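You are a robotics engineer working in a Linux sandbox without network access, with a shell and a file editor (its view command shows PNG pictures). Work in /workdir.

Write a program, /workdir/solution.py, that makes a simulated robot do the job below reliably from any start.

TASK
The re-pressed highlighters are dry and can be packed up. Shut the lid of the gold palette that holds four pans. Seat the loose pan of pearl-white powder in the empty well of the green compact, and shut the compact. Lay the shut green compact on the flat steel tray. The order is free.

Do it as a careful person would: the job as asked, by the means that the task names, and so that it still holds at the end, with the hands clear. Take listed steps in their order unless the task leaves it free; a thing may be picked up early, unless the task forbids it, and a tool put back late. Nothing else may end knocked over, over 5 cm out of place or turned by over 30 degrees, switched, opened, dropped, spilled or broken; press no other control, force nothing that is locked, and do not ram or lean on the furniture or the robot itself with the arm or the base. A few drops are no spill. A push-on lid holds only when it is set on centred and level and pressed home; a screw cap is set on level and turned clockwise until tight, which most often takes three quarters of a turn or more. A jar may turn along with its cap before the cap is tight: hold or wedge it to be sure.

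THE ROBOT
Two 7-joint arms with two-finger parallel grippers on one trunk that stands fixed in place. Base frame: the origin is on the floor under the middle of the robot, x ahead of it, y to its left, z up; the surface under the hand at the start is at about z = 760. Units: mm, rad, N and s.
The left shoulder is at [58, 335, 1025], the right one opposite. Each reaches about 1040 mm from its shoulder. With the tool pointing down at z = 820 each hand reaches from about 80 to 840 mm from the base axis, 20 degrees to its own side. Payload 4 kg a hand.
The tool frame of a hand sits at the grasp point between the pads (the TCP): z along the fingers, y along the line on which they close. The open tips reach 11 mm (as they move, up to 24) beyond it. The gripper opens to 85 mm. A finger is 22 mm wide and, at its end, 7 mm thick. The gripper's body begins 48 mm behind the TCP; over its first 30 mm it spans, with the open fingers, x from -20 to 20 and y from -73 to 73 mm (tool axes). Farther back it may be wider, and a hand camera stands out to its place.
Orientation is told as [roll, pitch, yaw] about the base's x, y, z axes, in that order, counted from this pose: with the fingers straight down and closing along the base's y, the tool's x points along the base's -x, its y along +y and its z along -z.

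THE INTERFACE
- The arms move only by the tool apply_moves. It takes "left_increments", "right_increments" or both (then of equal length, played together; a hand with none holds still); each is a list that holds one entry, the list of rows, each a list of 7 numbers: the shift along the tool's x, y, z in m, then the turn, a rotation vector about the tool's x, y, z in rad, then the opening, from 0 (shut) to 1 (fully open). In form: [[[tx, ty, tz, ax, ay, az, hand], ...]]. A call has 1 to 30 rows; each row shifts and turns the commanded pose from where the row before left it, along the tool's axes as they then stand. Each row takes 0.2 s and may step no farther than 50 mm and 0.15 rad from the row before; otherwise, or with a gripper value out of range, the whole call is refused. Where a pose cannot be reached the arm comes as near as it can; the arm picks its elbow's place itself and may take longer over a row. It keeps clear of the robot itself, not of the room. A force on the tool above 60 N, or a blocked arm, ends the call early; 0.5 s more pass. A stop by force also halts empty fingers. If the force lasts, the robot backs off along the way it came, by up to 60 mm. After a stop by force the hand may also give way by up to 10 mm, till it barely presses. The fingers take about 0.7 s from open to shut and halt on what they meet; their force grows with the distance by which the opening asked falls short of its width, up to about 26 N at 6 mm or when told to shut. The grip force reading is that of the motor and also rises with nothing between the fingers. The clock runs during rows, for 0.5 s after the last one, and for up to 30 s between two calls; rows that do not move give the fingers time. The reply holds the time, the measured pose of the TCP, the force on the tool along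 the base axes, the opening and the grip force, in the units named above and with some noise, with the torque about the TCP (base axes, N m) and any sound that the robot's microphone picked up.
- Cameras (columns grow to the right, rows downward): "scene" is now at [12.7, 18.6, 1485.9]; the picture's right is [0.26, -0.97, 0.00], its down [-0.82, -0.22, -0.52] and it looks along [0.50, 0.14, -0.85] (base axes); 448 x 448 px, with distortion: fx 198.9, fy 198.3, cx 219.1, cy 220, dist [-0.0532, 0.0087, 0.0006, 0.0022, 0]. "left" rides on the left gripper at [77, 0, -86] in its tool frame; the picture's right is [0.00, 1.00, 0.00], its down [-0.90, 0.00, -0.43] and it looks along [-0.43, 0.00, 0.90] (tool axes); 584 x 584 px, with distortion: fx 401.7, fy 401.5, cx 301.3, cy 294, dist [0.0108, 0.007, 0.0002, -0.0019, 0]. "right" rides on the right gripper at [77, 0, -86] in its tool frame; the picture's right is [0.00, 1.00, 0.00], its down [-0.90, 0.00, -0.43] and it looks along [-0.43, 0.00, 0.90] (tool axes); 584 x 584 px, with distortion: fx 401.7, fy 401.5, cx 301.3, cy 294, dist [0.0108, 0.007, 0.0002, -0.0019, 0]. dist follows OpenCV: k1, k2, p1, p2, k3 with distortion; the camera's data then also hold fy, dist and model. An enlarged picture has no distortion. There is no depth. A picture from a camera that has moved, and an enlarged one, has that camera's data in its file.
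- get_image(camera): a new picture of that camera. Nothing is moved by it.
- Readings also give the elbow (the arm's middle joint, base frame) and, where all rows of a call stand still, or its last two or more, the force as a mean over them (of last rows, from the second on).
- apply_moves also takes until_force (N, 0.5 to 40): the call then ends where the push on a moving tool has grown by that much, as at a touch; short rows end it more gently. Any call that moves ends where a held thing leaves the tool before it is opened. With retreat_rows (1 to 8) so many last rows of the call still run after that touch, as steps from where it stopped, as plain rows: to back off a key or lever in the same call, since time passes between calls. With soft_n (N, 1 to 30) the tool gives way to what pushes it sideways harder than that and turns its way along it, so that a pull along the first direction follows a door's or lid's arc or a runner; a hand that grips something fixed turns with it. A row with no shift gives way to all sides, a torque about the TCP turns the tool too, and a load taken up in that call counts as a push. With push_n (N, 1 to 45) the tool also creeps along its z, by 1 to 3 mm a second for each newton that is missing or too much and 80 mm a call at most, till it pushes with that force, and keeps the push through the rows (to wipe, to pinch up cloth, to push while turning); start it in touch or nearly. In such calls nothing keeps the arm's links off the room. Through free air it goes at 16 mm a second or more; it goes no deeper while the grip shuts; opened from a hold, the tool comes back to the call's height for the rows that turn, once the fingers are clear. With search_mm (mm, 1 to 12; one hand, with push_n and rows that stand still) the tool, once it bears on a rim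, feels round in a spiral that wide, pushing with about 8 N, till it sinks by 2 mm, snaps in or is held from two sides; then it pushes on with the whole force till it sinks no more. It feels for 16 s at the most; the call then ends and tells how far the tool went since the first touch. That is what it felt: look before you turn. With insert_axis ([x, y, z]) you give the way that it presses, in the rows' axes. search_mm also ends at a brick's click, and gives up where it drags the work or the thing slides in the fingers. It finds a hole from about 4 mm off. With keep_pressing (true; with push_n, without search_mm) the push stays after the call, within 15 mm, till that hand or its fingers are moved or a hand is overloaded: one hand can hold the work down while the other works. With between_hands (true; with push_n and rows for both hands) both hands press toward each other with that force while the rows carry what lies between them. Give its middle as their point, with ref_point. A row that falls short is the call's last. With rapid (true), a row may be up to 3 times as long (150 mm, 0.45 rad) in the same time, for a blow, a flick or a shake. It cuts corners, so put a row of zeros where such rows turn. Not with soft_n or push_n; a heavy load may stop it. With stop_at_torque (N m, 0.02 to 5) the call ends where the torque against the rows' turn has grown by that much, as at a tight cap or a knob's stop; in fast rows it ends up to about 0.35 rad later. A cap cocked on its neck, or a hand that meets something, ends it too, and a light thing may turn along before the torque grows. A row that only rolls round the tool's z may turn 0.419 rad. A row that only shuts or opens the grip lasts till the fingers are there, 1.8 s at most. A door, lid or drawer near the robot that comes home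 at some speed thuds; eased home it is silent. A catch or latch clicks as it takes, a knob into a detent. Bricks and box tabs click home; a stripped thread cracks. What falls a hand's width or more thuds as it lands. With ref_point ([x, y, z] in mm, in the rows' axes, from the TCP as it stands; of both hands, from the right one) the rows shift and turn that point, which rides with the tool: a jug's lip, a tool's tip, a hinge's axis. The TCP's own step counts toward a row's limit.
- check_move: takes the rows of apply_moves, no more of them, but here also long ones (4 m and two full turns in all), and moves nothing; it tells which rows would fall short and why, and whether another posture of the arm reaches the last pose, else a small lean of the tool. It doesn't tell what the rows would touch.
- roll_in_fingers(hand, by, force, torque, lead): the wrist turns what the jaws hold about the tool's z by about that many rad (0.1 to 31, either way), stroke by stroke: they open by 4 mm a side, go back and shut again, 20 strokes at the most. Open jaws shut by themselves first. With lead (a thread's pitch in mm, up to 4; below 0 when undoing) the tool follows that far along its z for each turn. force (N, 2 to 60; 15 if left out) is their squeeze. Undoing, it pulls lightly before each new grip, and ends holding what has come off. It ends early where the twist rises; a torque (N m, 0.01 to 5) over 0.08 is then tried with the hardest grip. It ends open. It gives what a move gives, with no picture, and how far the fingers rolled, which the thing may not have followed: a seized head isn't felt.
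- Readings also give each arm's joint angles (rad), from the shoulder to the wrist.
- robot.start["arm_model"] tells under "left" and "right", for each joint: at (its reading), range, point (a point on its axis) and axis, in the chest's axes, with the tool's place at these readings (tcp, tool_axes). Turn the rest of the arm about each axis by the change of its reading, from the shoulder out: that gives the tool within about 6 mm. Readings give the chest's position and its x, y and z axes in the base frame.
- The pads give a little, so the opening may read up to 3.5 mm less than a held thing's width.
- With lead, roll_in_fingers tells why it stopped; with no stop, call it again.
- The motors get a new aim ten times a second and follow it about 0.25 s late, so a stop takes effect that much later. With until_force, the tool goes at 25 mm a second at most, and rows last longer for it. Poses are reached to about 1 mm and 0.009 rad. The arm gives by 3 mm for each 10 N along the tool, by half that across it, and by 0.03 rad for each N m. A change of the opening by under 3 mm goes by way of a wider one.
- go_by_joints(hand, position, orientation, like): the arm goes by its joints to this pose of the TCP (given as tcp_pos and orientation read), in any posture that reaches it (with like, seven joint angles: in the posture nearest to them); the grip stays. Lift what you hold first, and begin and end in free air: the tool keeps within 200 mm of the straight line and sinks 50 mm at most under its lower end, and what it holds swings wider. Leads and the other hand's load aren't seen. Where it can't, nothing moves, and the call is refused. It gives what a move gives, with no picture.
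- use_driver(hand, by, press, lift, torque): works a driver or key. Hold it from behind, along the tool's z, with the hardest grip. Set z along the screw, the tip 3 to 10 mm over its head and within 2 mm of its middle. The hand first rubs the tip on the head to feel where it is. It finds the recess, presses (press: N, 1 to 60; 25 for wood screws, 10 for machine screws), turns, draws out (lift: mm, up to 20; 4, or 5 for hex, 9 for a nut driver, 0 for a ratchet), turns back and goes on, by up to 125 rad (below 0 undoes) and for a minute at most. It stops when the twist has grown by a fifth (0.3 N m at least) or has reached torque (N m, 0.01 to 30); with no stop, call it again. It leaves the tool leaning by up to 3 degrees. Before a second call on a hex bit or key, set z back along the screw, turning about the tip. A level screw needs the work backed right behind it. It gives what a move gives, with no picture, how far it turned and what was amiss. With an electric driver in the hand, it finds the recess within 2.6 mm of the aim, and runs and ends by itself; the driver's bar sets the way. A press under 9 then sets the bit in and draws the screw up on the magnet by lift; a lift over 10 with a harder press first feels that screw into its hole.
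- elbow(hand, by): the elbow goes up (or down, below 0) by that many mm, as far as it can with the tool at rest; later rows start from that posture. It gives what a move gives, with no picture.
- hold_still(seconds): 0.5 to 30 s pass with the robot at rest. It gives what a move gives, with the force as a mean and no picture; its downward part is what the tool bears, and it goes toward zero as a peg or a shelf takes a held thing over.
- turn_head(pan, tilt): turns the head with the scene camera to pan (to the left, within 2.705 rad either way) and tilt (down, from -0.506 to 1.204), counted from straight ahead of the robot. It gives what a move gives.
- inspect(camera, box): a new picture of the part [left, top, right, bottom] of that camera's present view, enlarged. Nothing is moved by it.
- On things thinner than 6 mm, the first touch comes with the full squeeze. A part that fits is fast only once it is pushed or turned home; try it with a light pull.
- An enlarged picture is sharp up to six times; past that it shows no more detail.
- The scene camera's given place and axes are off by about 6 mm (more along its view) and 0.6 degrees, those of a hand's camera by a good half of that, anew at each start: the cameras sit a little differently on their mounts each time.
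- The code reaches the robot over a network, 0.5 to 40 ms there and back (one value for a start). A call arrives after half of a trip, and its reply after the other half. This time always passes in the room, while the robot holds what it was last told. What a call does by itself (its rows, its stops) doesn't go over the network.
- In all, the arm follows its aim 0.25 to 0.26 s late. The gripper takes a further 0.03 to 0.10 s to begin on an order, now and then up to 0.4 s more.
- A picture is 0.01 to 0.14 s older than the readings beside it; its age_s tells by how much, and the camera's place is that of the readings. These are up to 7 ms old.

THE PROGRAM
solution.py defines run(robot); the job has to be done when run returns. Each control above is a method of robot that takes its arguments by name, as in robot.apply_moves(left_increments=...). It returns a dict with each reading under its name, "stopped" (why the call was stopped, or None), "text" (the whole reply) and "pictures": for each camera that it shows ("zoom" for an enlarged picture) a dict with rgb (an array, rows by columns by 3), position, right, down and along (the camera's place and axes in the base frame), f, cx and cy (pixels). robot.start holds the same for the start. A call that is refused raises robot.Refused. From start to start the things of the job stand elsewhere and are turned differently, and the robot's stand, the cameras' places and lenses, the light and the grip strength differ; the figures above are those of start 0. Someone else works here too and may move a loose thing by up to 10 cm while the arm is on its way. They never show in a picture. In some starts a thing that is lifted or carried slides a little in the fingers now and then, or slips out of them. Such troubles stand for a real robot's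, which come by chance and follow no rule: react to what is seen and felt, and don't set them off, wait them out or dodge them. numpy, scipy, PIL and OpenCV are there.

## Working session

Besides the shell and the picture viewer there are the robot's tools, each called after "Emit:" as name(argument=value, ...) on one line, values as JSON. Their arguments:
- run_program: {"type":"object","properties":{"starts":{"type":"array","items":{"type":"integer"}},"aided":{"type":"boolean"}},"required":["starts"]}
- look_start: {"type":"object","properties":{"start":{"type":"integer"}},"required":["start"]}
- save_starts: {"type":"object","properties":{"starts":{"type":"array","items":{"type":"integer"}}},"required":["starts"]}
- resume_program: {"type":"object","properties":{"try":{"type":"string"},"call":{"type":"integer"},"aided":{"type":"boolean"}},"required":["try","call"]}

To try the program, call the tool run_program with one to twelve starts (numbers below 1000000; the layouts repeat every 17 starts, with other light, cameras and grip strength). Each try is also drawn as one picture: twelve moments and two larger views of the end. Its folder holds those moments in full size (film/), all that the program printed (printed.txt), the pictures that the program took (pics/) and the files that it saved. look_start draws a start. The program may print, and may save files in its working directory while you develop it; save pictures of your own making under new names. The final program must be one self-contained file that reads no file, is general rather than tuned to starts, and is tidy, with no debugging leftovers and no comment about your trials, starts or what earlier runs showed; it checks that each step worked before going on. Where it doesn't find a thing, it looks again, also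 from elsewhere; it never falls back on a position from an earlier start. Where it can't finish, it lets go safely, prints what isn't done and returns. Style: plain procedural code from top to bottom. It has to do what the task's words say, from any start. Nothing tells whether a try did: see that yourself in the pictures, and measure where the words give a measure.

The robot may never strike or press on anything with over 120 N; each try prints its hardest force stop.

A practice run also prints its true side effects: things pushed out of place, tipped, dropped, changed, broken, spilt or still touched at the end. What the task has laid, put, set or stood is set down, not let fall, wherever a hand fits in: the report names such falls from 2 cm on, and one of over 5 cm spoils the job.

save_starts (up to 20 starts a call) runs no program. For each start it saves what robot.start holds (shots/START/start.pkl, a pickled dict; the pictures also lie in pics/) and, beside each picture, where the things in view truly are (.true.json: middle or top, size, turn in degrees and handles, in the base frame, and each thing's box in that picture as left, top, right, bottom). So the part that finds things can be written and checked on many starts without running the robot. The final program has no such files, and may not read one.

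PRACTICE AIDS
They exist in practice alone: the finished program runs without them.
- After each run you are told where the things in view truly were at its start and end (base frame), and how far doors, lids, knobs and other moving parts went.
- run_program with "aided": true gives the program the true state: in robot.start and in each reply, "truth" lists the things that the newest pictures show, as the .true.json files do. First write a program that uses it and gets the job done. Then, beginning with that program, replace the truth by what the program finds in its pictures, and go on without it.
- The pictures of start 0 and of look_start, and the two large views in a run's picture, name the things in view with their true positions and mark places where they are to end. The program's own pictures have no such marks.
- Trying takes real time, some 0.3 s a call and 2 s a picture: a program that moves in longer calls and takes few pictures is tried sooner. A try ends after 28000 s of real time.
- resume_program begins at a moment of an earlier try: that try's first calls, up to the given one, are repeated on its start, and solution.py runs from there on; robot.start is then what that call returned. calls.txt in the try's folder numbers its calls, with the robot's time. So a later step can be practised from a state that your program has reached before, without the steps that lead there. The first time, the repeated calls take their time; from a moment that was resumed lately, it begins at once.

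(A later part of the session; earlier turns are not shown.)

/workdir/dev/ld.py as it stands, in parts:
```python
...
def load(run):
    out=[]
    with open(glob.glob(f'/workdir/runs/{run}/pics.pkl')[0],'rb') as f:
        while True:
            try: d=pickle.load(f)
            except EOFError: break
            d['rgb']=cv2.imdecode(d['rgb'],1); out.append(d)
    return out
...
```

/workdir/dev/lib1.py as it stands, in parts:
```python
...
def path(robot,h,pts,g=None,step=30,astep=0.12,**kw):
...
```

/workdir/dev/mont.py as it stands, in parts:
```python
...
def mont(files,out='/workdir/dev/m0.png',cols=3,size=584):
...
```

Emit:
run_program(starts=[68,69,71,77,78,81,82,83,84])

```text
start 68: the program ran to its end; ended at 642 s after 303 calls; force stops 0; side effects: none; picture: runs/018_start68/film.png
truly, at the start (base frame, mm): palette lid middle [790.0, -37.0, 804.0], turned to 105.0 degrees (shut 0.0, open 180.0); pearl highlighter pan middle [607.0, -25.0, 762.0], turned 172.0 degrees; well of the compact top [530.0, 0.0, 763.0], turned -120.0 degrees; compact lid middle [563.0, -19.0, 792.0], turned to 110.1 degrees (shut 0.0, open 110.0); powder compact middle [530.0, 0.0, 764.0], turned -120.0 degrees; drying tray top [469.0, 268.0, 761.0], turned -121.0 degrees; drying tray middle [469.0, 268.0, 764.0], turned -121.0 degrees; peach highlighter pan middle [742.0, 4.0, 771.0], turned -87.0 degrees
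truly, at the end (base frame, mm): palette lid middle [788.0, 7.0, 776.0], turned to -0.0 degrees (shut 0.0, open 180.0); pearl highlighter pan middle [471.0, 268.0, 766.0], turned -121.0 degrees; well of the compact top [471.0, 268.0, 764.0], turned -122.0 degrees; compact lid middle [471.0, 268.0, 772.0], turned to -0.0 degrees (shut 0.0, open 110.0); powder compact middle [471.0, 268.0, 765.0], turned -122.0 degrees; drying tray top [469.0, 268.0, 761.0], turned -121.0 degrees; sticky note middle [500.0, 550.0, 760.0], its own corners [[462.0, 585.0, 760.0], [465.0, 512.0, 760.0], [538.0, 514.0, 760.0], [535.0, 588.0, 760.0]], 100% lying open; sticky note middle [500.0, 650.0, 760.0], its own corners [[461.0, 684.0, 760.0], [466.0, 611.0, 760.0], [539.0, 616.0, 760.0], [534.0, 689.0, 760.0]], 100% lying open; sponge middle [690.0, -650.0, 776.0]; drying tray middle [469.0, 268.0, 764.0], turned -121.0 degrees
truly, parts that move: palette lid turns from 0 (shut) to 180 (open) degrees: 105 at the start, -0 to 105 on the way, -0 at the end; compact lid turns from 0 (shut) to 110 (open) degrees: 110.1 at the start, -0 to 110.4 on the way, -0 at the end; digital scale tare button slides from 0 (shut) to 2 (open) mm: -0 at the start, -0 to -0 on the way, -0 at the end

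start 69: the program ran to its end; ended at 469 s after 194 calls; force stops 0; side effects: none; picture: runs/018_start69/film.png
truly, at the start (base frame, mm): palette lid middle [840.0, -37.0, 804.0], turned to 105.0 degrees (shut 0.0, open 180.0); pearl highlighter pan middle [671.0, -434.0, 762.0], turned 146.0 degrees; well of the compact top [545.0, -271.0, 763.0], turned -168.0 degrees; compact lid middle [553.0, -309.0, 792.0], turned to 110.1 degrees (shut 0.0, open 110.0); powder compact middle [545.0, -271.0, 764.0], turned -168.0 degrees; drying tray top [560.0, 6.0, 761.0], turned 89.0 degrees; drying tray middle [560.0, 6.0, 764.0], turned 89.0 degrees; peach highlighter pan middle [792.0, 5.0, 771.0], turned -87.0 degrees; lipstick cap middle [835.0, 135.0, 775.0], turned 86.0 degrees; copper highlighter pan middle [823.0, 6.0, 771.0], turned -87.0 degrees; silicone applicator brush middle [842.0, 169.0, 769.0], turned 0.0 degrees; highlighter palette middle [838.0, 7.0, 770.0], turned -87.0 degrees; ribbed hand towel middle [848.0, 50.0, 763.0], its own corners [[705.0, 223.0, 763.0], [715.0, -126.0, 763.0], [974.0, -138.0, 763.0], [970.0, 234.0, 763.0]], 100% lying open; makeup spatula middle [835.0, 185.0, 767.0], turned -1.0 degrees; bronze highlighter pan middle [853.0, 8.0, 771.0], turned -87.0 degrees; lipstick middle [869.0, 133.0, 775.0], turned 86.0 degrees
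truly, at the end (base frame, mm): palette lid middle [838.0, 7.0, 776.0], turned to -0.0 degrees (shut 0.0, open 180.0); pearl highlighter pan middle [558.0, 5.0, 766.0], turned -90.0 degrees; well of the compact top [558.0, 6.0, 764.0], turned -90.0 degrees; compact lid middle [558.0, 6.0, 772.0], turned to 0.0 degrees (shut 0.0, open 110.0); powder compact middle [558.0, 6.0, 765.0], turned -90.0 degrees; drying tray top [560.0, 6.0, 761.0], turned 89.0 degrees; sticky note middle [550.0, 550.0, 760.0], its own corners [[512.0, 585.0, 760.0], [515.0, 512.0, 760.0], [588.0, 515.0, 760.0], [585.0, 588.0, 760.0]], 100% lying open; sticky note middle [550.0, 650.0, 760.0], its own corners [[511.0, 684.0, 760.0], [516.0, 611.0, 760.0], [589.0, 616.0, 760.0], [584.0, 689.0, 760.0]], 100% lying open
truly, parts that move: palette lid turns from 0 (shut) to 180 (open) degrees: 105 at the start, -0 to 105 on the way, -0 at the end; compact lid turns from 0 (shut) to 110 (open) degrees: 110.1 at the start, -0 to 110.2 on the way, 0 at the end; compact lid turns from 0 (shut) to 110 (open) degrees: 110.1 at the start, -0 to 110.1 on the way, -0 at the end; compact lid turns from 0 (shut) to 110 (open) degrees: -0 at the start, -0 to -0 on the way, -0 at the end; dial turns from 0 (shut) to 355 (open) degrees: 0 at the start, 0 to 0 on the way, 0 at the end; compact lid turns from 0 (shut) to 110 (open) degrees: 110.2 at the start, 110.2 to 110.2 on the way, 110.2 at the end; compact lid turns from 0 (shut) to 110 (open) degrees: 110.2 at the start, 110.2 to 110.2 on the way, 110.2 at the end; compact lid turns from 0 (shut) to 110 (open) degrees: 110.6 at the start, 110.6 to 110.6 on the way, 110.6 at the end

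start 71: the program ran to its end; ended at 554 s after 236 calls; force stops 0; side effects: none; picture: runs/018_start71/film.png
truly, at the start (base frame, mm): palette lid middle [740.0, 63.0, 804.0], turned to 105.0 degrees (shut 0.0, open 180.0); pearl highlighter pan middle [518.0, -341.0, 762.0], turned -11.0 degrees; well of the compact top [518.0, -226.0, 763.0], turned -141.0 degrees; compact lid middle [542.0, -256.0, 792.0], turned to 110.1 degrees (shut 0.0, open 110.0); powder compact middle [518.0, -226.0, 764.0], turned -141.0 degrees; drying tray top [416.0, 341.0, 761.0], turned -65.0 degrees; pan tamper middle [750.0, -295.0, 789.0], turned -75.0 degrees; sponge middle [640.0, -550.0, 776.0]; sticky note middle [450.0, 650.0, 760.0], its own corners [[412.0, 685.0, 760.0], [415.0, 612.0, 760.0], [488.0, 615.0, 760.0], [485.0, 688.0, 760.0]], 100% lying open; porcelain mixing dish middle [795.0, -450.0, 775.0], turned -90.0 degrees; paper towel middle [723.0, -155.0, 761.0], its own corners [[702.0, -77.0, 764.0], [647.0, -183.0, 760.0], [745.0, -233.0, 760.0], [799.0, -126.0, 761.0]], 100% lying open; sticky note middle [450.0, 750.0, 760.0], its own corners [[411.0, 784.0, 760.0], [416.0, 711.0, 760.0], [489.0, 716.0, 760.0], [484.0, 789.0, 760.0]], 100% lying open; digital scale tare button middle [629.0, 760.0, 779.0], slid to -0.0 (shut 0.0, open 2.0); drying tray middle [416.0, 341.0, 764.0], turned -65.0 degrees; compact lid middle [880.0, -225.0, 771.0], turned to -0.0 degrees (shut 0.0, open 110.0); powder compact middle [880.0, -225.0, 764.0], turned -96.0 degrees
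truly, at the end (base frame, mm): palette lid middle [738.0, 107.0, 776.0], turned to -0.0 degrees (shut 0.0, open 180.0); well of the compact top [414.0, 341.0, 764.0], turned 114.0 degrees; compact lid middle [414.0, 341.0, 772.0], turned to 0.0 degrees (shut 0.0, open 110.0); powder compact middle [414.0, 341.0, 765.0], turned 114.0 degrees; drying tray top [416.0, 341.0, 761.0], turned -65.0 degrees; sticky note middle [450.0, 650.0, 760.0], its own corners [[412.0, 685.0, 760.0], [415.0, 612.0, 760.0], [488.0, 615.0, 760.0], [485.0, 688.0, 760.0]], 100% lying open; sticky note middle [450.0, 750.0, 760.0], its own corners [[411.0, 784.0, 760.0], [416.0, 711.0, 760.0], [489.0, 716.0, 760.0], [484.0, 789.0, 760.0]], 100% lying open; drying tray middle [416.0, 341.0, 764.0], turned -65.0 degrees; sponge middle [640.0, -550.0, 776.0]
truly, parts that move: palette lid turns from 0 (shut) to 180 (open) degrees: 105 at the start, -0 to 105 on the way, -0 at the end; compact lid turns from 0 (shut) to 110 (open) degrees: 110.1 at the start, 58.4 to 110.2 on the way, 58.4 at the end; digital scale tare button slides from 0 (shut) to 2 (open) mm: -0 at the start, -0 to -0 on the way, -0 at the end; compact lid turns from 0 (shut) to 110 (open) degrees: -0 at the start, -0 to -0 on the way, -0 at the end; compact lid turns from 0 (shut) to 110 (open) degrees: 110.1 at the start, -0 to 110.1 on the way, 0 at the end; dial turns from 0 (shut) to 355 (open) degrees: 0 at the start, 0 to 0 on the way, 0 at the end; compact lid turns from 0 (shut) to 110 (open) degrees: -0 at the start, -0 to -0 on the way, -0 at the end; compact lid turns from 0 (shut) to 110 (open) degrees: 110.5 at the start, 0.1 to 110.5 on the way, 0.1 at the end

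start 77: the program ran to its end; ended at 625 s after 278 calls; force stops 0; side effects: none; picture: runs/018_start77/film.png
truly, at the start (base frame, mm): palette lid middle [840.0, -37.0, 804.0], turned to 105.0 degrees (shut 0.0, open 180.0); pearl highlighter pan middle [584.0, -286.0, 762.0], turned -72.0 degrees; well of the compact top [670.0, -126.0, 763.0], turned 95.0 degrees; compact lid middle [632.0, -130.0, 792.0], turned to 110.1 degrees (shut 0.0, open 110.0); powder compact middle [670.0, -126.0, 764.0], turned 95.0 degrees; drying tray top [488.0, 255.0, 761.0], turned -77.0 degrees; drying tray middle [488.0, 255.0, 764.0], turned -77.0 degrees; paper towel middle [823.0, -255.0, 761.0], its own corners [[802.0, -177.0, 764.0], [747.0, -283.0, 760.0], [845.0, -333.0, 760.0], [899.0, -227.0, 761.0]], 100% lying open
truly, at the end (base frame, mm): palette lid middle [838.0, 7.0, 776.0], turned to -0.0 degrees (shut 0.0, open 180.0); pearl highlighter pan middle [490.0, 255.0, 766.0], turned -77.0 degrees; well of the compact top [489.0, 255.0, 764.0], turned 103.0 degrees; compact lid middle [489.0, 255.0, 772.0], turned to 0.0 degrees (shut 0.0, open 110.0); powder compact middle [489.0, 255.0, 765.0], turned 103.0 degrees; drying tray top [488.0, 255.0, 761.0], turned -77.0 degrees; sticky note middle [550.0, 550.0, 760.0], its own corners [[512.0, 585.0, 760.0], [515.0, 512.0, 760.0], [588.0, 514.0, 760.0], [585.0, 588.0, 760.0]], 100% lying open; sticky note middle [550.0, 650.0, 760.0], its own corners [[511.0, 684.0, 760.0], [516.0, 611.0, 760.0], [589.0, 615.0, 760.0], [584.0, 689.0, 760.0]], 100% lying open; drying tray middle [488.0, 255.0, 764.0], turned -77.0 degrees
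truly, parts that move: palette lid turns from 0 (shut) to 180 (open) degrees: 105 at the start, -0 to 105 on the way, -0 at the end; compact lid turns from 0 (shut) to 110 (open) degrees: 110.1 at the start, -0 to 110.5 on the way, 0 at the end; compact lid turns from 0 (shut) to 110 (open) degrees: 110.1 at the start, 110.1 to 110.1 on the way, 110.1 at the end; compact lid turns from 0 (shut) to 110 (open) degrees: -0 at the start, -0 to -0 on the way, -0 at the end; compact lid turns from 0 (shut) to 110 (open) degrees: 110.3 at the start, 110.3 to 110.3 on the way, 110.3 at the end; compact lid turns from 0 (shut) to 110 (open) degrees: -0 at the start, -0 to -0 on the way, -0 at the end

start 78: the program ran to its end; ended at 420 s after 194 calls; force stops 0; side effects: none; picture: runs/018_start78/film.png
truly, at the start (base frame, mm): palette lid middle [740.0, 13.0, 804.0], turned to 105.0 degrees (shut 0.0, open 180.0); pearl highlighter pan middle [385.0, 28.0, 762.0], turned -95.0 degrees; well of the compact top [431.0, 125.0, 763.0], turned 37.0 degrees; compact lid middle [408.0, 156.0, 792.0], turned to 110.1 degrees (shut 0.0, open 110.0); powder compact middle [431.0, 125.0, 764.0], turned 37.0 degrees; drying tray top [414.0, 314.0, 761.0], turned 86.0 degrees; drying tray middle [414.0, 314.0, 764.0], turned 86.0 degrees; peach highlighter pan middle [692.0, 54.0, 771.0], turned -87.0 degrees; paper towel middle [723.0, -205.0, 761.0], its own corners [[702.0, -127.0, 764.0], [647.0, -233.0, 760.0], [745.0, -283.0, 760.0], [799.0, -177.0, 761.0]], 100% lying open; copper highlighter pan middle [723.0, 56.0, 771.0], turned -87.0 degrees; makeup spatula middle [736.0, 235.0, 767.0], turned -1.0 degrees; silicone applicator brush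 middle [742.0, 219.0, 769.0], turned 0.0 degrees; highlighter palette middle [738.0, 57.0, 770.0], turned -87.0 degrees; lipstick cap middle [735.0, 185.0, 775.0], turned 86.0 degrees; bronze highlighter pan middle [753.0, 58.0, 771.0], turned -87.0 degrees; ribbed hand towel middle [748.0, 100.0, 763.0], its own corners [[605.0, 273.0, 763.0], [615.0, -76.0, 763.0], [874.0, -88.0, 763.0], [870.0, 283.0, 763.0]], 100% lying open
truly, at the end (base frame, mm): palette lid middle [738.0, 57.0, 776.0], turned to -0.0 degrees (shut 0.0, open 180.0); pearl highlighter pan middle [414.0, 314.0, 766.0], turned -95.0 degrees; well of the compact top [414.0, 314.0, 764.0], turned 84.0 degrees; compact lid middle [414.0, 314.0, 772.0], turned to 0.0 degrees (shut 0.0, open 110.0); powder compact middle [414.0, 314.0, 765.0], turned 84.0 degrees; drying tray top [414.0, 314.0, 761.0], turned 86.0 degrees; sticky note middle [450.0, 600.0, 760.0], its own corners [[412.0, 635.0, 760.0], [415.0, 562.0, 760.0], [488.0, 565.0, 760.0], [485.0, 638.0, 760.0]], 100% lying open; sticky note middle [450.0, 700.0, 760.0], its own corners [[411.0, 734.0, 760.0], [416.0, 661.0, 760.0], [489.0, 666.0, 760.0], [484.0, 739.0, 760.0]], 100% lying open; drying tray middle [414.0, 314.0, 764.0], turned 86.0 degrees; sponge middle [640.0, -600.0, 776.0]
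truly, parts that move: palette lid turns from 0 (shut) to 180 (open) degrees: 105 at the start, -0 to 105 on the way, -0 at the end; compact lid turns from 0 (shut) to 110 (open) degrees: 110.1 at the start, -0 to 110.4 on the way, 0 at the end

start 81: the program ran to its end; ended at 572 s after 260 calls; force stops 0; side effects: none; picture: runs/018_start81/film.png
truly, at the start (base frame, mm): palette lid middle [790.0, -37.0, 804.0], turned to 105.0 degrees (shut 0.0, open 180.0); pearl highlighter pan middle [437.0, -181.0, 762.0], turned 29.0 degrees; well of the compact top [619.0, -320.0, 763.0], turned -21.0 degrees; compact lid middle [633.0, -284.0, 792.0], turned to 110.1 degrees (shut 0.0, open 110.0); powder compact middle [619.0, -320.0, 764.0], turned -21.0 degrees; drying tray top [587.0, 361.0, 761.0], turned -103.0 degrees; drying tray middle [587.0, 361.0, 764.0], turned -103.0 degrees; peach highlighter pan middle [742.0, 4.0, 771.0], turned -87.0 degrees; lipstick cap middle [785.0, 135.0, 775.0], turned 86.0 degrees; silicone applicator brush middle [792.0, 169.0, 769.0], turned 0.0 degrees; makeup spatula middle [785.0, 185.0, 767.0], turned -1.0 degrees; copper highlighter pan middle [773.0, 6.0, 771.0], turned -87.0 degrees; ribbed hand towel middle [798.0, 50.0, 763.0], its own corners [[655.0, 223.0, 763.0], [665.0, -126.0, 763.0], [924.0, -138.0, 763.0], [920.0, 233.0, 763.0]], 100% lying open; lipstick middle [819.0, 132.0, 775.0], turned 86.0 degrees; highlighter palette middle [788.0, 7.0, 770.0], turned -87.0 degrees; bronze highlighter pan middle [803.0, 8.0, 771.0], turned -87.0 degrees
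truly, at the end (base frame, mm): palette lid middle [787.0, 7.0, 776.0], turned to -0.0 degrees (shut 0.0, open 180.0); well of the compact top [588.0, 360.0, 764.0], turned 77.0 degrees; compact lid middle [589.0, 360.0, 772.0], turned to -0.0 degrees (shut 0.0, open 110.0); powder compact middle [588.0, 360.0, 765.0], turned 77.0 degrees; drying tray top [587.0, 361.0, 761.0], turned -103.0 degrees; sticky note middle [500.0, 650.0, 760.0], its own corners [[461.0, 684.0, 760.0], [466.0, 611.0, 760.0], [539.0, 616.0, 760.0], [534.0, 689.0, 760.0]], 100% lying open; sticky note middle [500.0, 550.0, 760.0], its own corners [[462.0, 585.0, 760.0], [465.0, 512.0, 760.0], [538.0, 514.0, 760.0], [535.0, 588.0, 760.0]], 100% lying open; drying tray middle [587.0, 361.0, 764.0], turned -103.0 degrees; sponge middle [690.0, -650.0, 776.0]
truly, parts that move: palette lid turns from 0 (shut) to 180 (open) degrees: 105 at the start, -0 to 105 on the way, -0 at the end; compact lid turns from 0 (shut) to 110 (open) degrees: 110.1 at the start, -0 to 110.1 on the way, -0 at the end; digital scale tare button slides from 0 (shut) to 2 (open) mm: -0 at the start, -0 to -0 on the way, -0 at the end; compact lid turns from 0 (shut) to 110 (open) degrees: 110.1 at the start, 60.1 to 110.2 on the way, 60.1 at the end; compact lid turns from 0 (shut) to 110 (open) degrees: -0 at the start, -0 to -0 on the way, -0 at the end; compact lid turns from 0 (shut) to 110 (open) degrees: -0 at the start, -0 to -0 on the way, -0 at the end; compact lid turns from 0 (shut) to 110 (open) degrees: 110.3 at the start, -0 to 110.3 on the way, -0 at the end; compact lid turns from 0 (shut) to 110 (open) degrees: 60 at the start, 60 to 60 on the way, 60 at the end

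start 82: the program ran to its end; ended at 530 s after 240 calls; force stops 0; side effects: none; picture: runs/018_start82/film.png
truly, at the start (base frame, mm): palette lid middle [790.0, 13.0, 804.0], turned to 105.0 degrees (shut 0.0, open 180.0); pearl highlighter pan middle [416.0, -357.0, 762.0], turned 26.0 degrees; well of the compact top [635.0, -191.0, 763.0], turned 163.0 degrees; compact lid middle [624.0, -228.0, 792.0], turned to 110.1 degrees (shut 0.0, open 110.0); powder compact middle [635.0, -191.0, 764.0], turned 163.0 degrees; drying tray top [514.0, 186.0, 761.0], turned -159.0 degrees; drying tray middle [514.0, 186.0, 764.0], turned -159.0 degrees; pan tamper middle [800.0, -345.0, 789.0], turned -75.0 degrees; sponge middle [690.0, -600.0, 776.0]; paper towel middle [773.0, -205.0, 761.0], its own corners [[752.0, -127.0, 764.0], [697.0, -233.0, 760.0], [795.0, -283.0, 760.0], [849.0, -177.0, 761.0]], 100% lying open; peach highlighter pan middle [742.0, 54.0, 771.0], turned -87.0 degrees; porcelain mixing dish middle [845.0, -500.0, 775.0], turned -90.0 degrees; copper highlighter pan middle [773.0, 56.0, 771.0], turned -87.0 degrees; lipstick cap middle [785.0, 185.0, 775.0], turned 86.0 degrees; highlighter palette middle [788.0, 57.0, 770.0], turned -87.0 degrees
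truly, at the end (base frame, mm): palette lid middle [788.0, 57.0, 776.0], turned to -0.0 degrees (shut 0.0, open 180.0); pearl highlighter pan middle [512.0, 187.0, 766.0], turned 22.0 degrees; well of the compact top [512.0, 186.0, 764.0], turned -159.0 degrees; compact lid middle [512.0, 186.0, 772.0], turned to -0.0 degrees (shut 0.0, open 110.0); powder compact middle [512.0, 186.0, 765.0], turned -159.0 degrees; drying tray top [514.0, 186.0, 761.0], turned -159.0 degrees; sticky note middle [500.0, 600.0, 760.0], its own corners [[462.0, 635.0, 760.0], [465.0, 562.0, 760.0], [538.0, 564.0, 760.0], [535.0, 638.0, 760.0]], 100% lying open; sticky note middle [500.0, 700.0, 760.0], its own corners [[461.0, 734.0, 760.0], [466.0, 661.0, 760.0], [539.0, 666.0, 760.0], [534.0, 739.0, 760.0]], 100% lying open; sponge middle [690.0, -600.0, 776.0]
truly, parts that move: palette lid turns from 0 (shut) to 180 (open) degrees: 105 at the start, -0 to 105 on the way, -0 at the end; compact lid turns from 0 (shut) to 110 (open) degrees: 110.1 at the start, -0 to 110.2 on the way, -0 at the end; compact lid turns from 0 (shut) to 110 (open) degrees: 110.1 at the start, 110.1 to 110.2 on the way, 110.2 at the end; compact lid turns from 0 (shut) to 110 (open) degrees: -0 at the start, -0 to -0 on the way, -0 at the end; compact lid turns from 0 (shut) to 110 (open) degrees: 110.3 at the start, 110.3 to 110.3 on the way, 110.3 at the end; compact lid turns from 0 (shut) to 110 (open) degrees: 59.2 at the start, 59.2 to 59.2 on the way, 59.2 at the end; compact lid turns from 0 (shut) to 110 (open) degrees: 0.1 at the start, 0.1 to 0.1 on the way, 0.1 at the end; compact lid turns from 0 (shut) to 110 (open) degrees: -0 at the start, -0 to -0 on the way, 0 at the end

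start 83: the program ran to its end; ended at 446 s after 192 calls; force stops 0; side effects: none; picture: runs/018_start83/film.png
truly, at the start (base frame, mm): palette lid middle [740.0, 63.0, 804.0], turned to 105.0 degrees (shut 0.0, open 180.0); pearl highlighter pan middle [464.0, -137.0, 762.0], turned -51.0 degrees; well of the compact top [450.0, -5.0, 763.0], turned -173.0 degrees; compact lid middle [454.0, -43.0, 792.0], turned to 110.1 degrees (shut 0.0, open 110.0); powder compact middle [450.0, -5.0, 764.0], turned -173.0 degrees; drying tray top [457.0, 298.0, 761.0], turned 142.0 degrees; drying tray middle [457.0, 298.0, 764.0], turned 142.0 degrees; paper towel middle [723.0, -155.0, 761.0], its own corners [[702.0, -77.0, 764.0], [647.0, -183.0, 760.0], [745.0, -233.0, 760.0], [799.0, -127.0, 761.0]], 100% lying open; pan tamper middle [750.0, -295.0, 789.0], turned -75.0 degrees; peach highlighter pan middle [692.0, 104.0, 771.0], turned -87.0 degrees; lipstick cap middle [735.0, 235.0, 775.0], turned 86.0 degrees; copper highlighter pan middle [723.0, 106.0, 771.0], turned -87.0 degrees; silicone applicator brush middle [742.0, 269.0, 769.0], turned 0.0 degrees; highlighter palette middle [738.0, 107.0, 770.0], turned -87.0 degrees
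truly, at the end (base frame, mm): palette lid middle [737.0, 107.0, 776.0], turned to -0.0 degrees (shut 0.0, open 180.0); pearl highlighter pan middle [457.0, 299.0, 766.0], turned -38.0 degrees; well of the compact top [456.0, 298.0, 764.0], turned 142.0 degrees; compact lid middle [457.0, 298.0, 772.0], turned to 0.1 degrees (shut 0.0, open 110.0); powder compact middle [456.0, 298.0, 765.0], turned 142.0 degrees; drying tray top [457.0, 298.0, 761.0], turned 142.0 degrees; sticky note middle [450.0, 650.0, 760.0], its own corners [[412.0, 685.0, 760.0], [415.0, 612.0, 760.0], [488.0, 615.0, 760.0], [485.0, 688.0, 760.0]], 100% lying open; sticky note middle [450.0, 750.0, 760.0], its own corners [[411.0, 784.0, 760.0], [416.0, 711.0, 760.0], [489.0, 716.0, 760.0], [484.0, 789.0, 760.0]], 100% lying open; sponge middle [640.0, -550.0, 776.0]; drying tray middle [457.0, 298.0, 764.0], turned 142.0 degrees
truly, parts that move: palette lid turns from 0 (shut) to 180 (open) degrees: 105 at the start, -0 to 105 on the way, -0 at the end; compact lid turns from 0 (shut) to 110 (open) degrees: 110.1 at the start, -0 to 110.3 on the way, 0.1 at the end; digital scale tare button slides from 0 (shut) to 2 (open) mm: -0 at the start, -0 to -0 on the way, -0 at the end

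start 84: the program ran to its end; ended at 552 s after 250 calls; force stops 0; side effects: none; picture: runs/018_start84/film.png
truly, at the start (base frame, mm): palette lid middle [740.0, 63.0, 804.0], turned to 105.0 degrees (shut 0.0, open 180.0); pearl highlighter pan middle [597.0, -323.0, 762.0], turned 11.0 degrees; well of the compact top [493.0, -279.0, 763.0], turned 40.0 degrees; compact lid middle [468.0, -249.0, 792.0], turned to 110.1 degrees (shut 0.0, open 110.0); powder compact middle [493.0, -279.0, 764.0], turned 40.0 degrees; drying tray top [470.0, 455.0, 761.0], turned -122.0 degrees; sticky note middle [450.0, 650.0, 760.0], its own corners [[412.0, 685.0, 760.0], [415.0, 612.0, 760.0], [488.0, 615.0, 760.0], [485.0, 688.0, 760.0]], 100% lying open; drying tray middle [470.0, 455.0, 764.0], turned -122.0 degrees; sticky note middle [450.0, 750.0, 760.0], its own corners [[411.0, 784.0, 760.0], [416.0, 711.0, 760.0], [489.0, 716.0, 760.0], [484.0, 789.0, 760.0]], 100% lying open; digital scale tare button middle [629.0, 760.0, 779.0], slid to -0.0 (shut 0.0, open 2.0); pan tamper middle [750.0, -295.0, 789.0], turned -75.0 degrees; sponge middle [640.0, -550.0, 776.0]; face cloth middle [760.0, 485.0, 773.0], its own corners [[623.0, 625.0, 768.0], [627.0, 361.0, 767.0], [893.0, 363.0, 775.0], [890.0, 609.0, 775.0]], 100% lying open; face cloth middle [767.0, 474.0, 763.0], its own corners [[626.0, 604.0, 763.0], [640.0, 342.0, 763.0], [911.0, 358.0, 763.0], [898.0, 604.0, 763.0]], 100% lying open; digital scale middle [715.0, 815.0, 769.0], turned -90.0 degrees
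truly, at the end (base frame, mm): palette lid middle [738.0, 107.0, 776.0], turned to -0.0 degrees (shut 0.0, open 180.0); well of the compact top [471.0, 454.0, 764.0], turned 59.0 degrees; compact lid middle [471.0, 454.0, 772.0], turned to 0.1 degrees (shut 0.0, open 110.0); powder compact middle [471.0, 454.0, 765.0], turned 59.0 degrees; drying tray top [470.0, 455.0, 761.0], turned -122.0 degrees; sticky note middle [450.0, 650.0, 760.0], its own corners [[412.0, 685.0, 760.0], [415.0, 612.0, 760.0], [488.0, 615.0, 760.0], [485.0, 688.0, 760.0]], 100% lying open; sticky note middle [450.0, 750.0, 760.0], its own corners [[411.0, 784.0, 760.0], [416.0, 711.0, 760.0], [489.0, 716.0, 760.0], [484.0, 789.0, 760.0]], 100% lying open; drying tray middle [470.0, 455.0, 764.0], turned -122.0 degrees; sponge middle [640.0, -550.0, 776.0]
truly, parts that move: palette lid turns from 0 (shut) to 180 (open) degrees: 105 at the start, -0 to 105 on the way, -0 at the end; compact lid turns from 0 (shut) to 110 (open) degrees: 110.1 at the start, -0 to 110.2 on the way, 0.1 at the end; digital scale tare button slides from 0 (shut) to 2 (open) mm: -0 at the start, -0 to -0 on the way, -0 at the end; compact lid turns from 0 (shut) to 110 (open) degrees: 110.1 at the start, 110.1 to 110.3 on the way, 110.3 at the end; compact lid turns from 0 (shut) to 110 (open) degrees: -0 at the start, -0 to -0 on the way, -0 at the end; dial turns from 0 (shut) to 355 (open) degrees: 0 at the start, 0 to 0 on the way, 0 at the end; compact lid turns from 0 (shut) to 110 (open) degrees: 110.2 at the start, 110.2 to 110.2 on the way, 110.2 at the end; compact lid turns from 0 (shut) to 110 (open) degrees: 60.5 at the start, 60.5 to 60.5 on the way, 60.5 at the end
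```

```bash
cd /workdir/runs; ls 018_start71; ls 018_start71/pics | head -5; ls 018_start71/pics | wc -l; wc -c 018_*/printed.txt; sed -n 1,12p 018_start71/calls.txt | cut -c1-200; grep -c . 018_start71/calls.txt; for d in 018_*; do echo $d $(cut -c1-400 $d/calls.txt | grep -i -o -E 'stopped[^;]{0,50}|left the tool|thud' | sed 's/[0-9.]\+/N/g' | sort | uniq -c | tr '\n' ' '); done; md5sum /workdir/solution.py; grep -c 'log(\"' /workdir/solution.py
```

```text
calls.txt
film
film.png
pics
printed.txt
solution.py
000_left.json
000_left.png
000_right.json
000_right.png
000_scene.json
122
0 018_start68/printed.txt
0 018_start69/printed.txt
0 018_start71/printed.txt
0 018_start77/printed.txt
0 018_start78/printed.txt
0 018_start81/printed.txt
0 018_start82/printed.txt
0 018_start83/printed.txt
0 018_start84/printed.txt
0 total
1 7.5 s go_by_joints
2 16.1 s go_by_joints
3 17.1 s turn_head
4 17.2 s get_image
5 17.2 s inspect
6 17.2 s inspect
7 17.3 s inspect
8 22.1 s go_by_joints
9 23.0 s apply_moves
10 23.1 s get_image
11 30.3 s go_by_joints
12 31.2 s apply_moves
236
018_start68
018_start69
018_start71
018_start77
018_start78
018_start81
018_start82
018_start83
018_start84
b87a51f37afd0170825c197de3e50e12  /workdir/solution.py
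0grep: warning: stray \ before "
```

```bash
cd /workdir/dev && cat mont.py; ls ../runs/018_start71/pics | grep png | tr '\n' ' '; python3 -c "
import json;d=json.load(open('/workdir/runs/018_start71/pics/010_left.json')) if False else None" ; f=$(ls ../runs/018_start71/pics/*zoom*.json | tail -1); cat $f | head -c 600
cat > chk.py <<'E'
import sys,glob,cv2,numpy as np
from PIL import Image,ImageDraw
runs=sorted(glob.glob('/workdir/runs/%s*'%sys.argv[1])); S=260
tiles=[]
for r in runs:
    z=sorted(glob.glob(r+'/pics/*zoom*.png'))[-1]
    last=sorted(p for p in glob.glob(r+'/pics/*.png') if 'left' in p or 'right' in p)[-1]
    t=Image.new('RGB',(2*S,S))
    t.paste(Image.open(z).convert('RGB').resize((S,S)),(0,0))
    t.paste(Image.open(last).convert('RGB').crop((130,60,470,400)).resize((S,S)),(S,0))
    ImageDraw.Draw(t).text((4,4),r.split('_')[-1],fill=(255,255,0)); tiles.append(t)
W=3; M=Image.new('RGB',(W*2*S,-(-len(tiles)//W)*S))
for i,t in enumerate(tiles): M.paste(t,(i%W*2*S,i//W*S))
M.save('/workdir/dev/m0.png')
E
python3 chk.py 018
```

```text
import sys
from PIL import Image, ImageDraw
def mont(files,out='/workdir/dev/m0.png',cols=3,size=584):
    n=len(files); rows=(n+cols-1)//cols
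    im=Image.new('RGB',(size*min(cols,n),size*rows))
    for i,f in enumerate(files):
        a=(Image.open(f) if isinstance(f,str) else Image.fromarray(f)).convert('RGB')
        a=a.resize((size,int(size*a.height/a.width)),Image.LANCZOS)
        if isinstance(f,str): ImageDraw.Draw(a).text((3,3),'/'.join(f.split('/')[-3:]),fill=(255,255,0))
        im.paste(a,(i%cols*size,i//cols*size))
    im.save(out)
if __name__=='__main__':
    a=sys.argv[1:]; cols=3; size=584
    while a[0].startswith('-'):
        if a[0]=='-c': cols=int(a[1])
        if a[0]=='-s': size=int(a[1])
        a=a[2:]
    mont(a,cols=cols,size=size)
000_left.png 000_right.png 000_scene.png 006_scene.png 007_zoom.png 008_zoom.png 009_zoom.png 013_left.png 017_left.png 021_left.png 037_left.png 041_left.png 045_left.png 050_right.png 054_right.png 058_right.png 062_right.png 066_right.png 067_zoom.png 070_right.png 079_right.png 084_right.png 085_zoom.png 098_right.png 102_right.png 106_right.png 109_right.png 113_right.png 114_zoom.png 123_right.png 126_right.png 130_right.png 143_right.png 146_right.png 150_right.png 162_right.png 166_right.png 169_right.png 174_left.png 178_right.png 181_right.png 185_right.png 188_scene.png 189_zoom.png 190_zoom.png 191_zoom.png 194_right.png 197_right.png 212_right.png 225_left.png 230_right.png 233_right.png 236_right.png 241_left.png 244_left.png 250_left.png 255_left.png 263_left.png 266_left.png 270_left.png 273_left.png {"position": [21.9, 0.1, 1493.7], "right": [0.0012, -1.0, 0.0], "down": [-0.7962, -0.0009, -0.6051], "along": [0.6051, 0.0007, -0.7962], "f": 687.7, "cx": -134.9, "cy": 276.1, "age_s": 0.079}
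```

View /workdir/dev/m0.png

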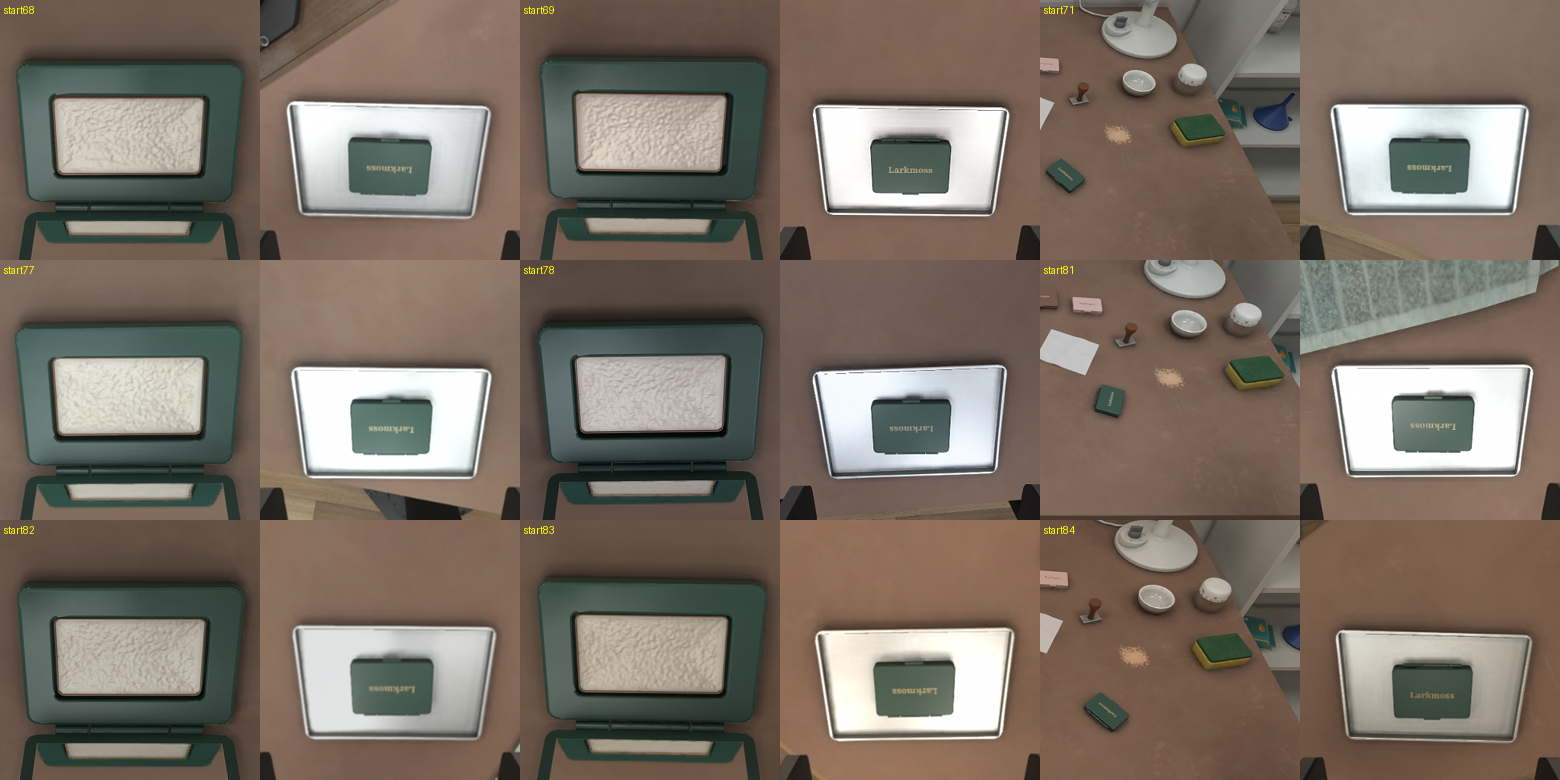

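```bash
cd /workdir/dev && python3 - <<'E'
s=open('chk.py').read()
s=s.replace("z=sorted(glob.glob(r+'/pics/*zoom*.png'))[-1]","z=[p for p in sorted(glob.glob(r+'/pics/*zoom*.png')) if json.load(open(p[:-3]+'json'))['position'][2]<1200][-1]").replace('import sys,','import json,sys,')
open('chk.py','w').write(s)
E
cat > seq.py <<'E'
import json,glob,sys,os
import numpy as np
for r in sorted(glob.glob('/workdir/runs/%s*'%sys.argv[1])):
    o=[]
    for p in sorted(glob.glob(r+'/pics/*.json')):
        n=os.path.basename(p)[:-5]
        if n.startswith('000'): continue
        d=json.load(open(p)); z=d['position'][2]
        if 'scene' in n: o.append('HEAD')
        elif 'zoom' in n: o.append('z' if z<1200 else '')
        elif z>960: o.append('.')
        else: o.append('%s%d(%d,%d)'%(n[4].upper(),z,*d['position'][:2]) if z<872 else '%s%d'%(n[4],z))
    print(os.path.basename(r),' '.join(x for x in o if x).replace('. ','.'))
E
python3 seq.py 018; python3 - <<'E'
import sys; sys.path.insert(0,'/workdir/dev')
import json,glob
from mont import mont
F=[]
for s in (71,81,84):
    r=f'/workdir/runs/018_start{s}'
    F.append([p for p in sorted(glob.glob(r+'/pics/*zoom*.png')) if json.load(open(p[:-3]+'json'))['position'][2]<1200][-1])
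F.append('/workdir/runs/018_start84/pics/009_zoom.png')
mont(F,cols=4,size=330)
E
```

```text
018_start68 HEAD ...........HEAD r931 r875 R862(460,38) ....r930 z r878 R868(617,49) r883 z ....r930 z r886 r876 r884 z ....r932 z .............l930 l874 L861(479,-219) ....l930 l875 L861(517,92) l888 ....
018_start69 HEAD ..........r929 z r878 R868(714,-371) r885 z ....r930 z .............r930 r875 R863(561,-347) r886 ....
018_start71 HEAD ..........r930 z r879 R867(533,-263) r884 z ....r930 z .............HEAD r932 r875 R862(567,-281) ....l929 l873 L861(477,-77) l889 ....
018_start77 HEAD ..........r931 z r878 R867(657,-262) r884 z ....r928 z ...HEAD r932 r874 R862(749,-117) .........HEAD .r933 z .............l930 l874 L861(498,-80) l888 ....
018_start78 HEAD ..........l930 z l876 L867(461,21) l884 z ....l929 z .............l928 l874 L862(479,64) l889 ....
018_start81 HEAD ..........r930 z r879 R868(472,-248) r885 z r884 z ....r930 z .............HEAD r931 r875 R862(588,-390) ....l929 l873 L861(477,-77) l888 ....
018_start82 HEAD ..........r932 z r878 R867(383,-287) ....r929 z r886 r875 r884 z ....r930 z .............r930 r875 R862(610,-260) r889 ....
018_start83 HEAD ..........r929 z r877 R867(523,-89) r883 z ....r931 z .............l930 l874 L861(460,-82) l888 ....
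018_start84 HEAD ..........r930 z r878 ....r930 z r879 R867(649,-455) r885 z ....r929 z .............HEAD r929 r874 R862(540,-340) ....l929 l874 L861(481,-78) l889 ....
```

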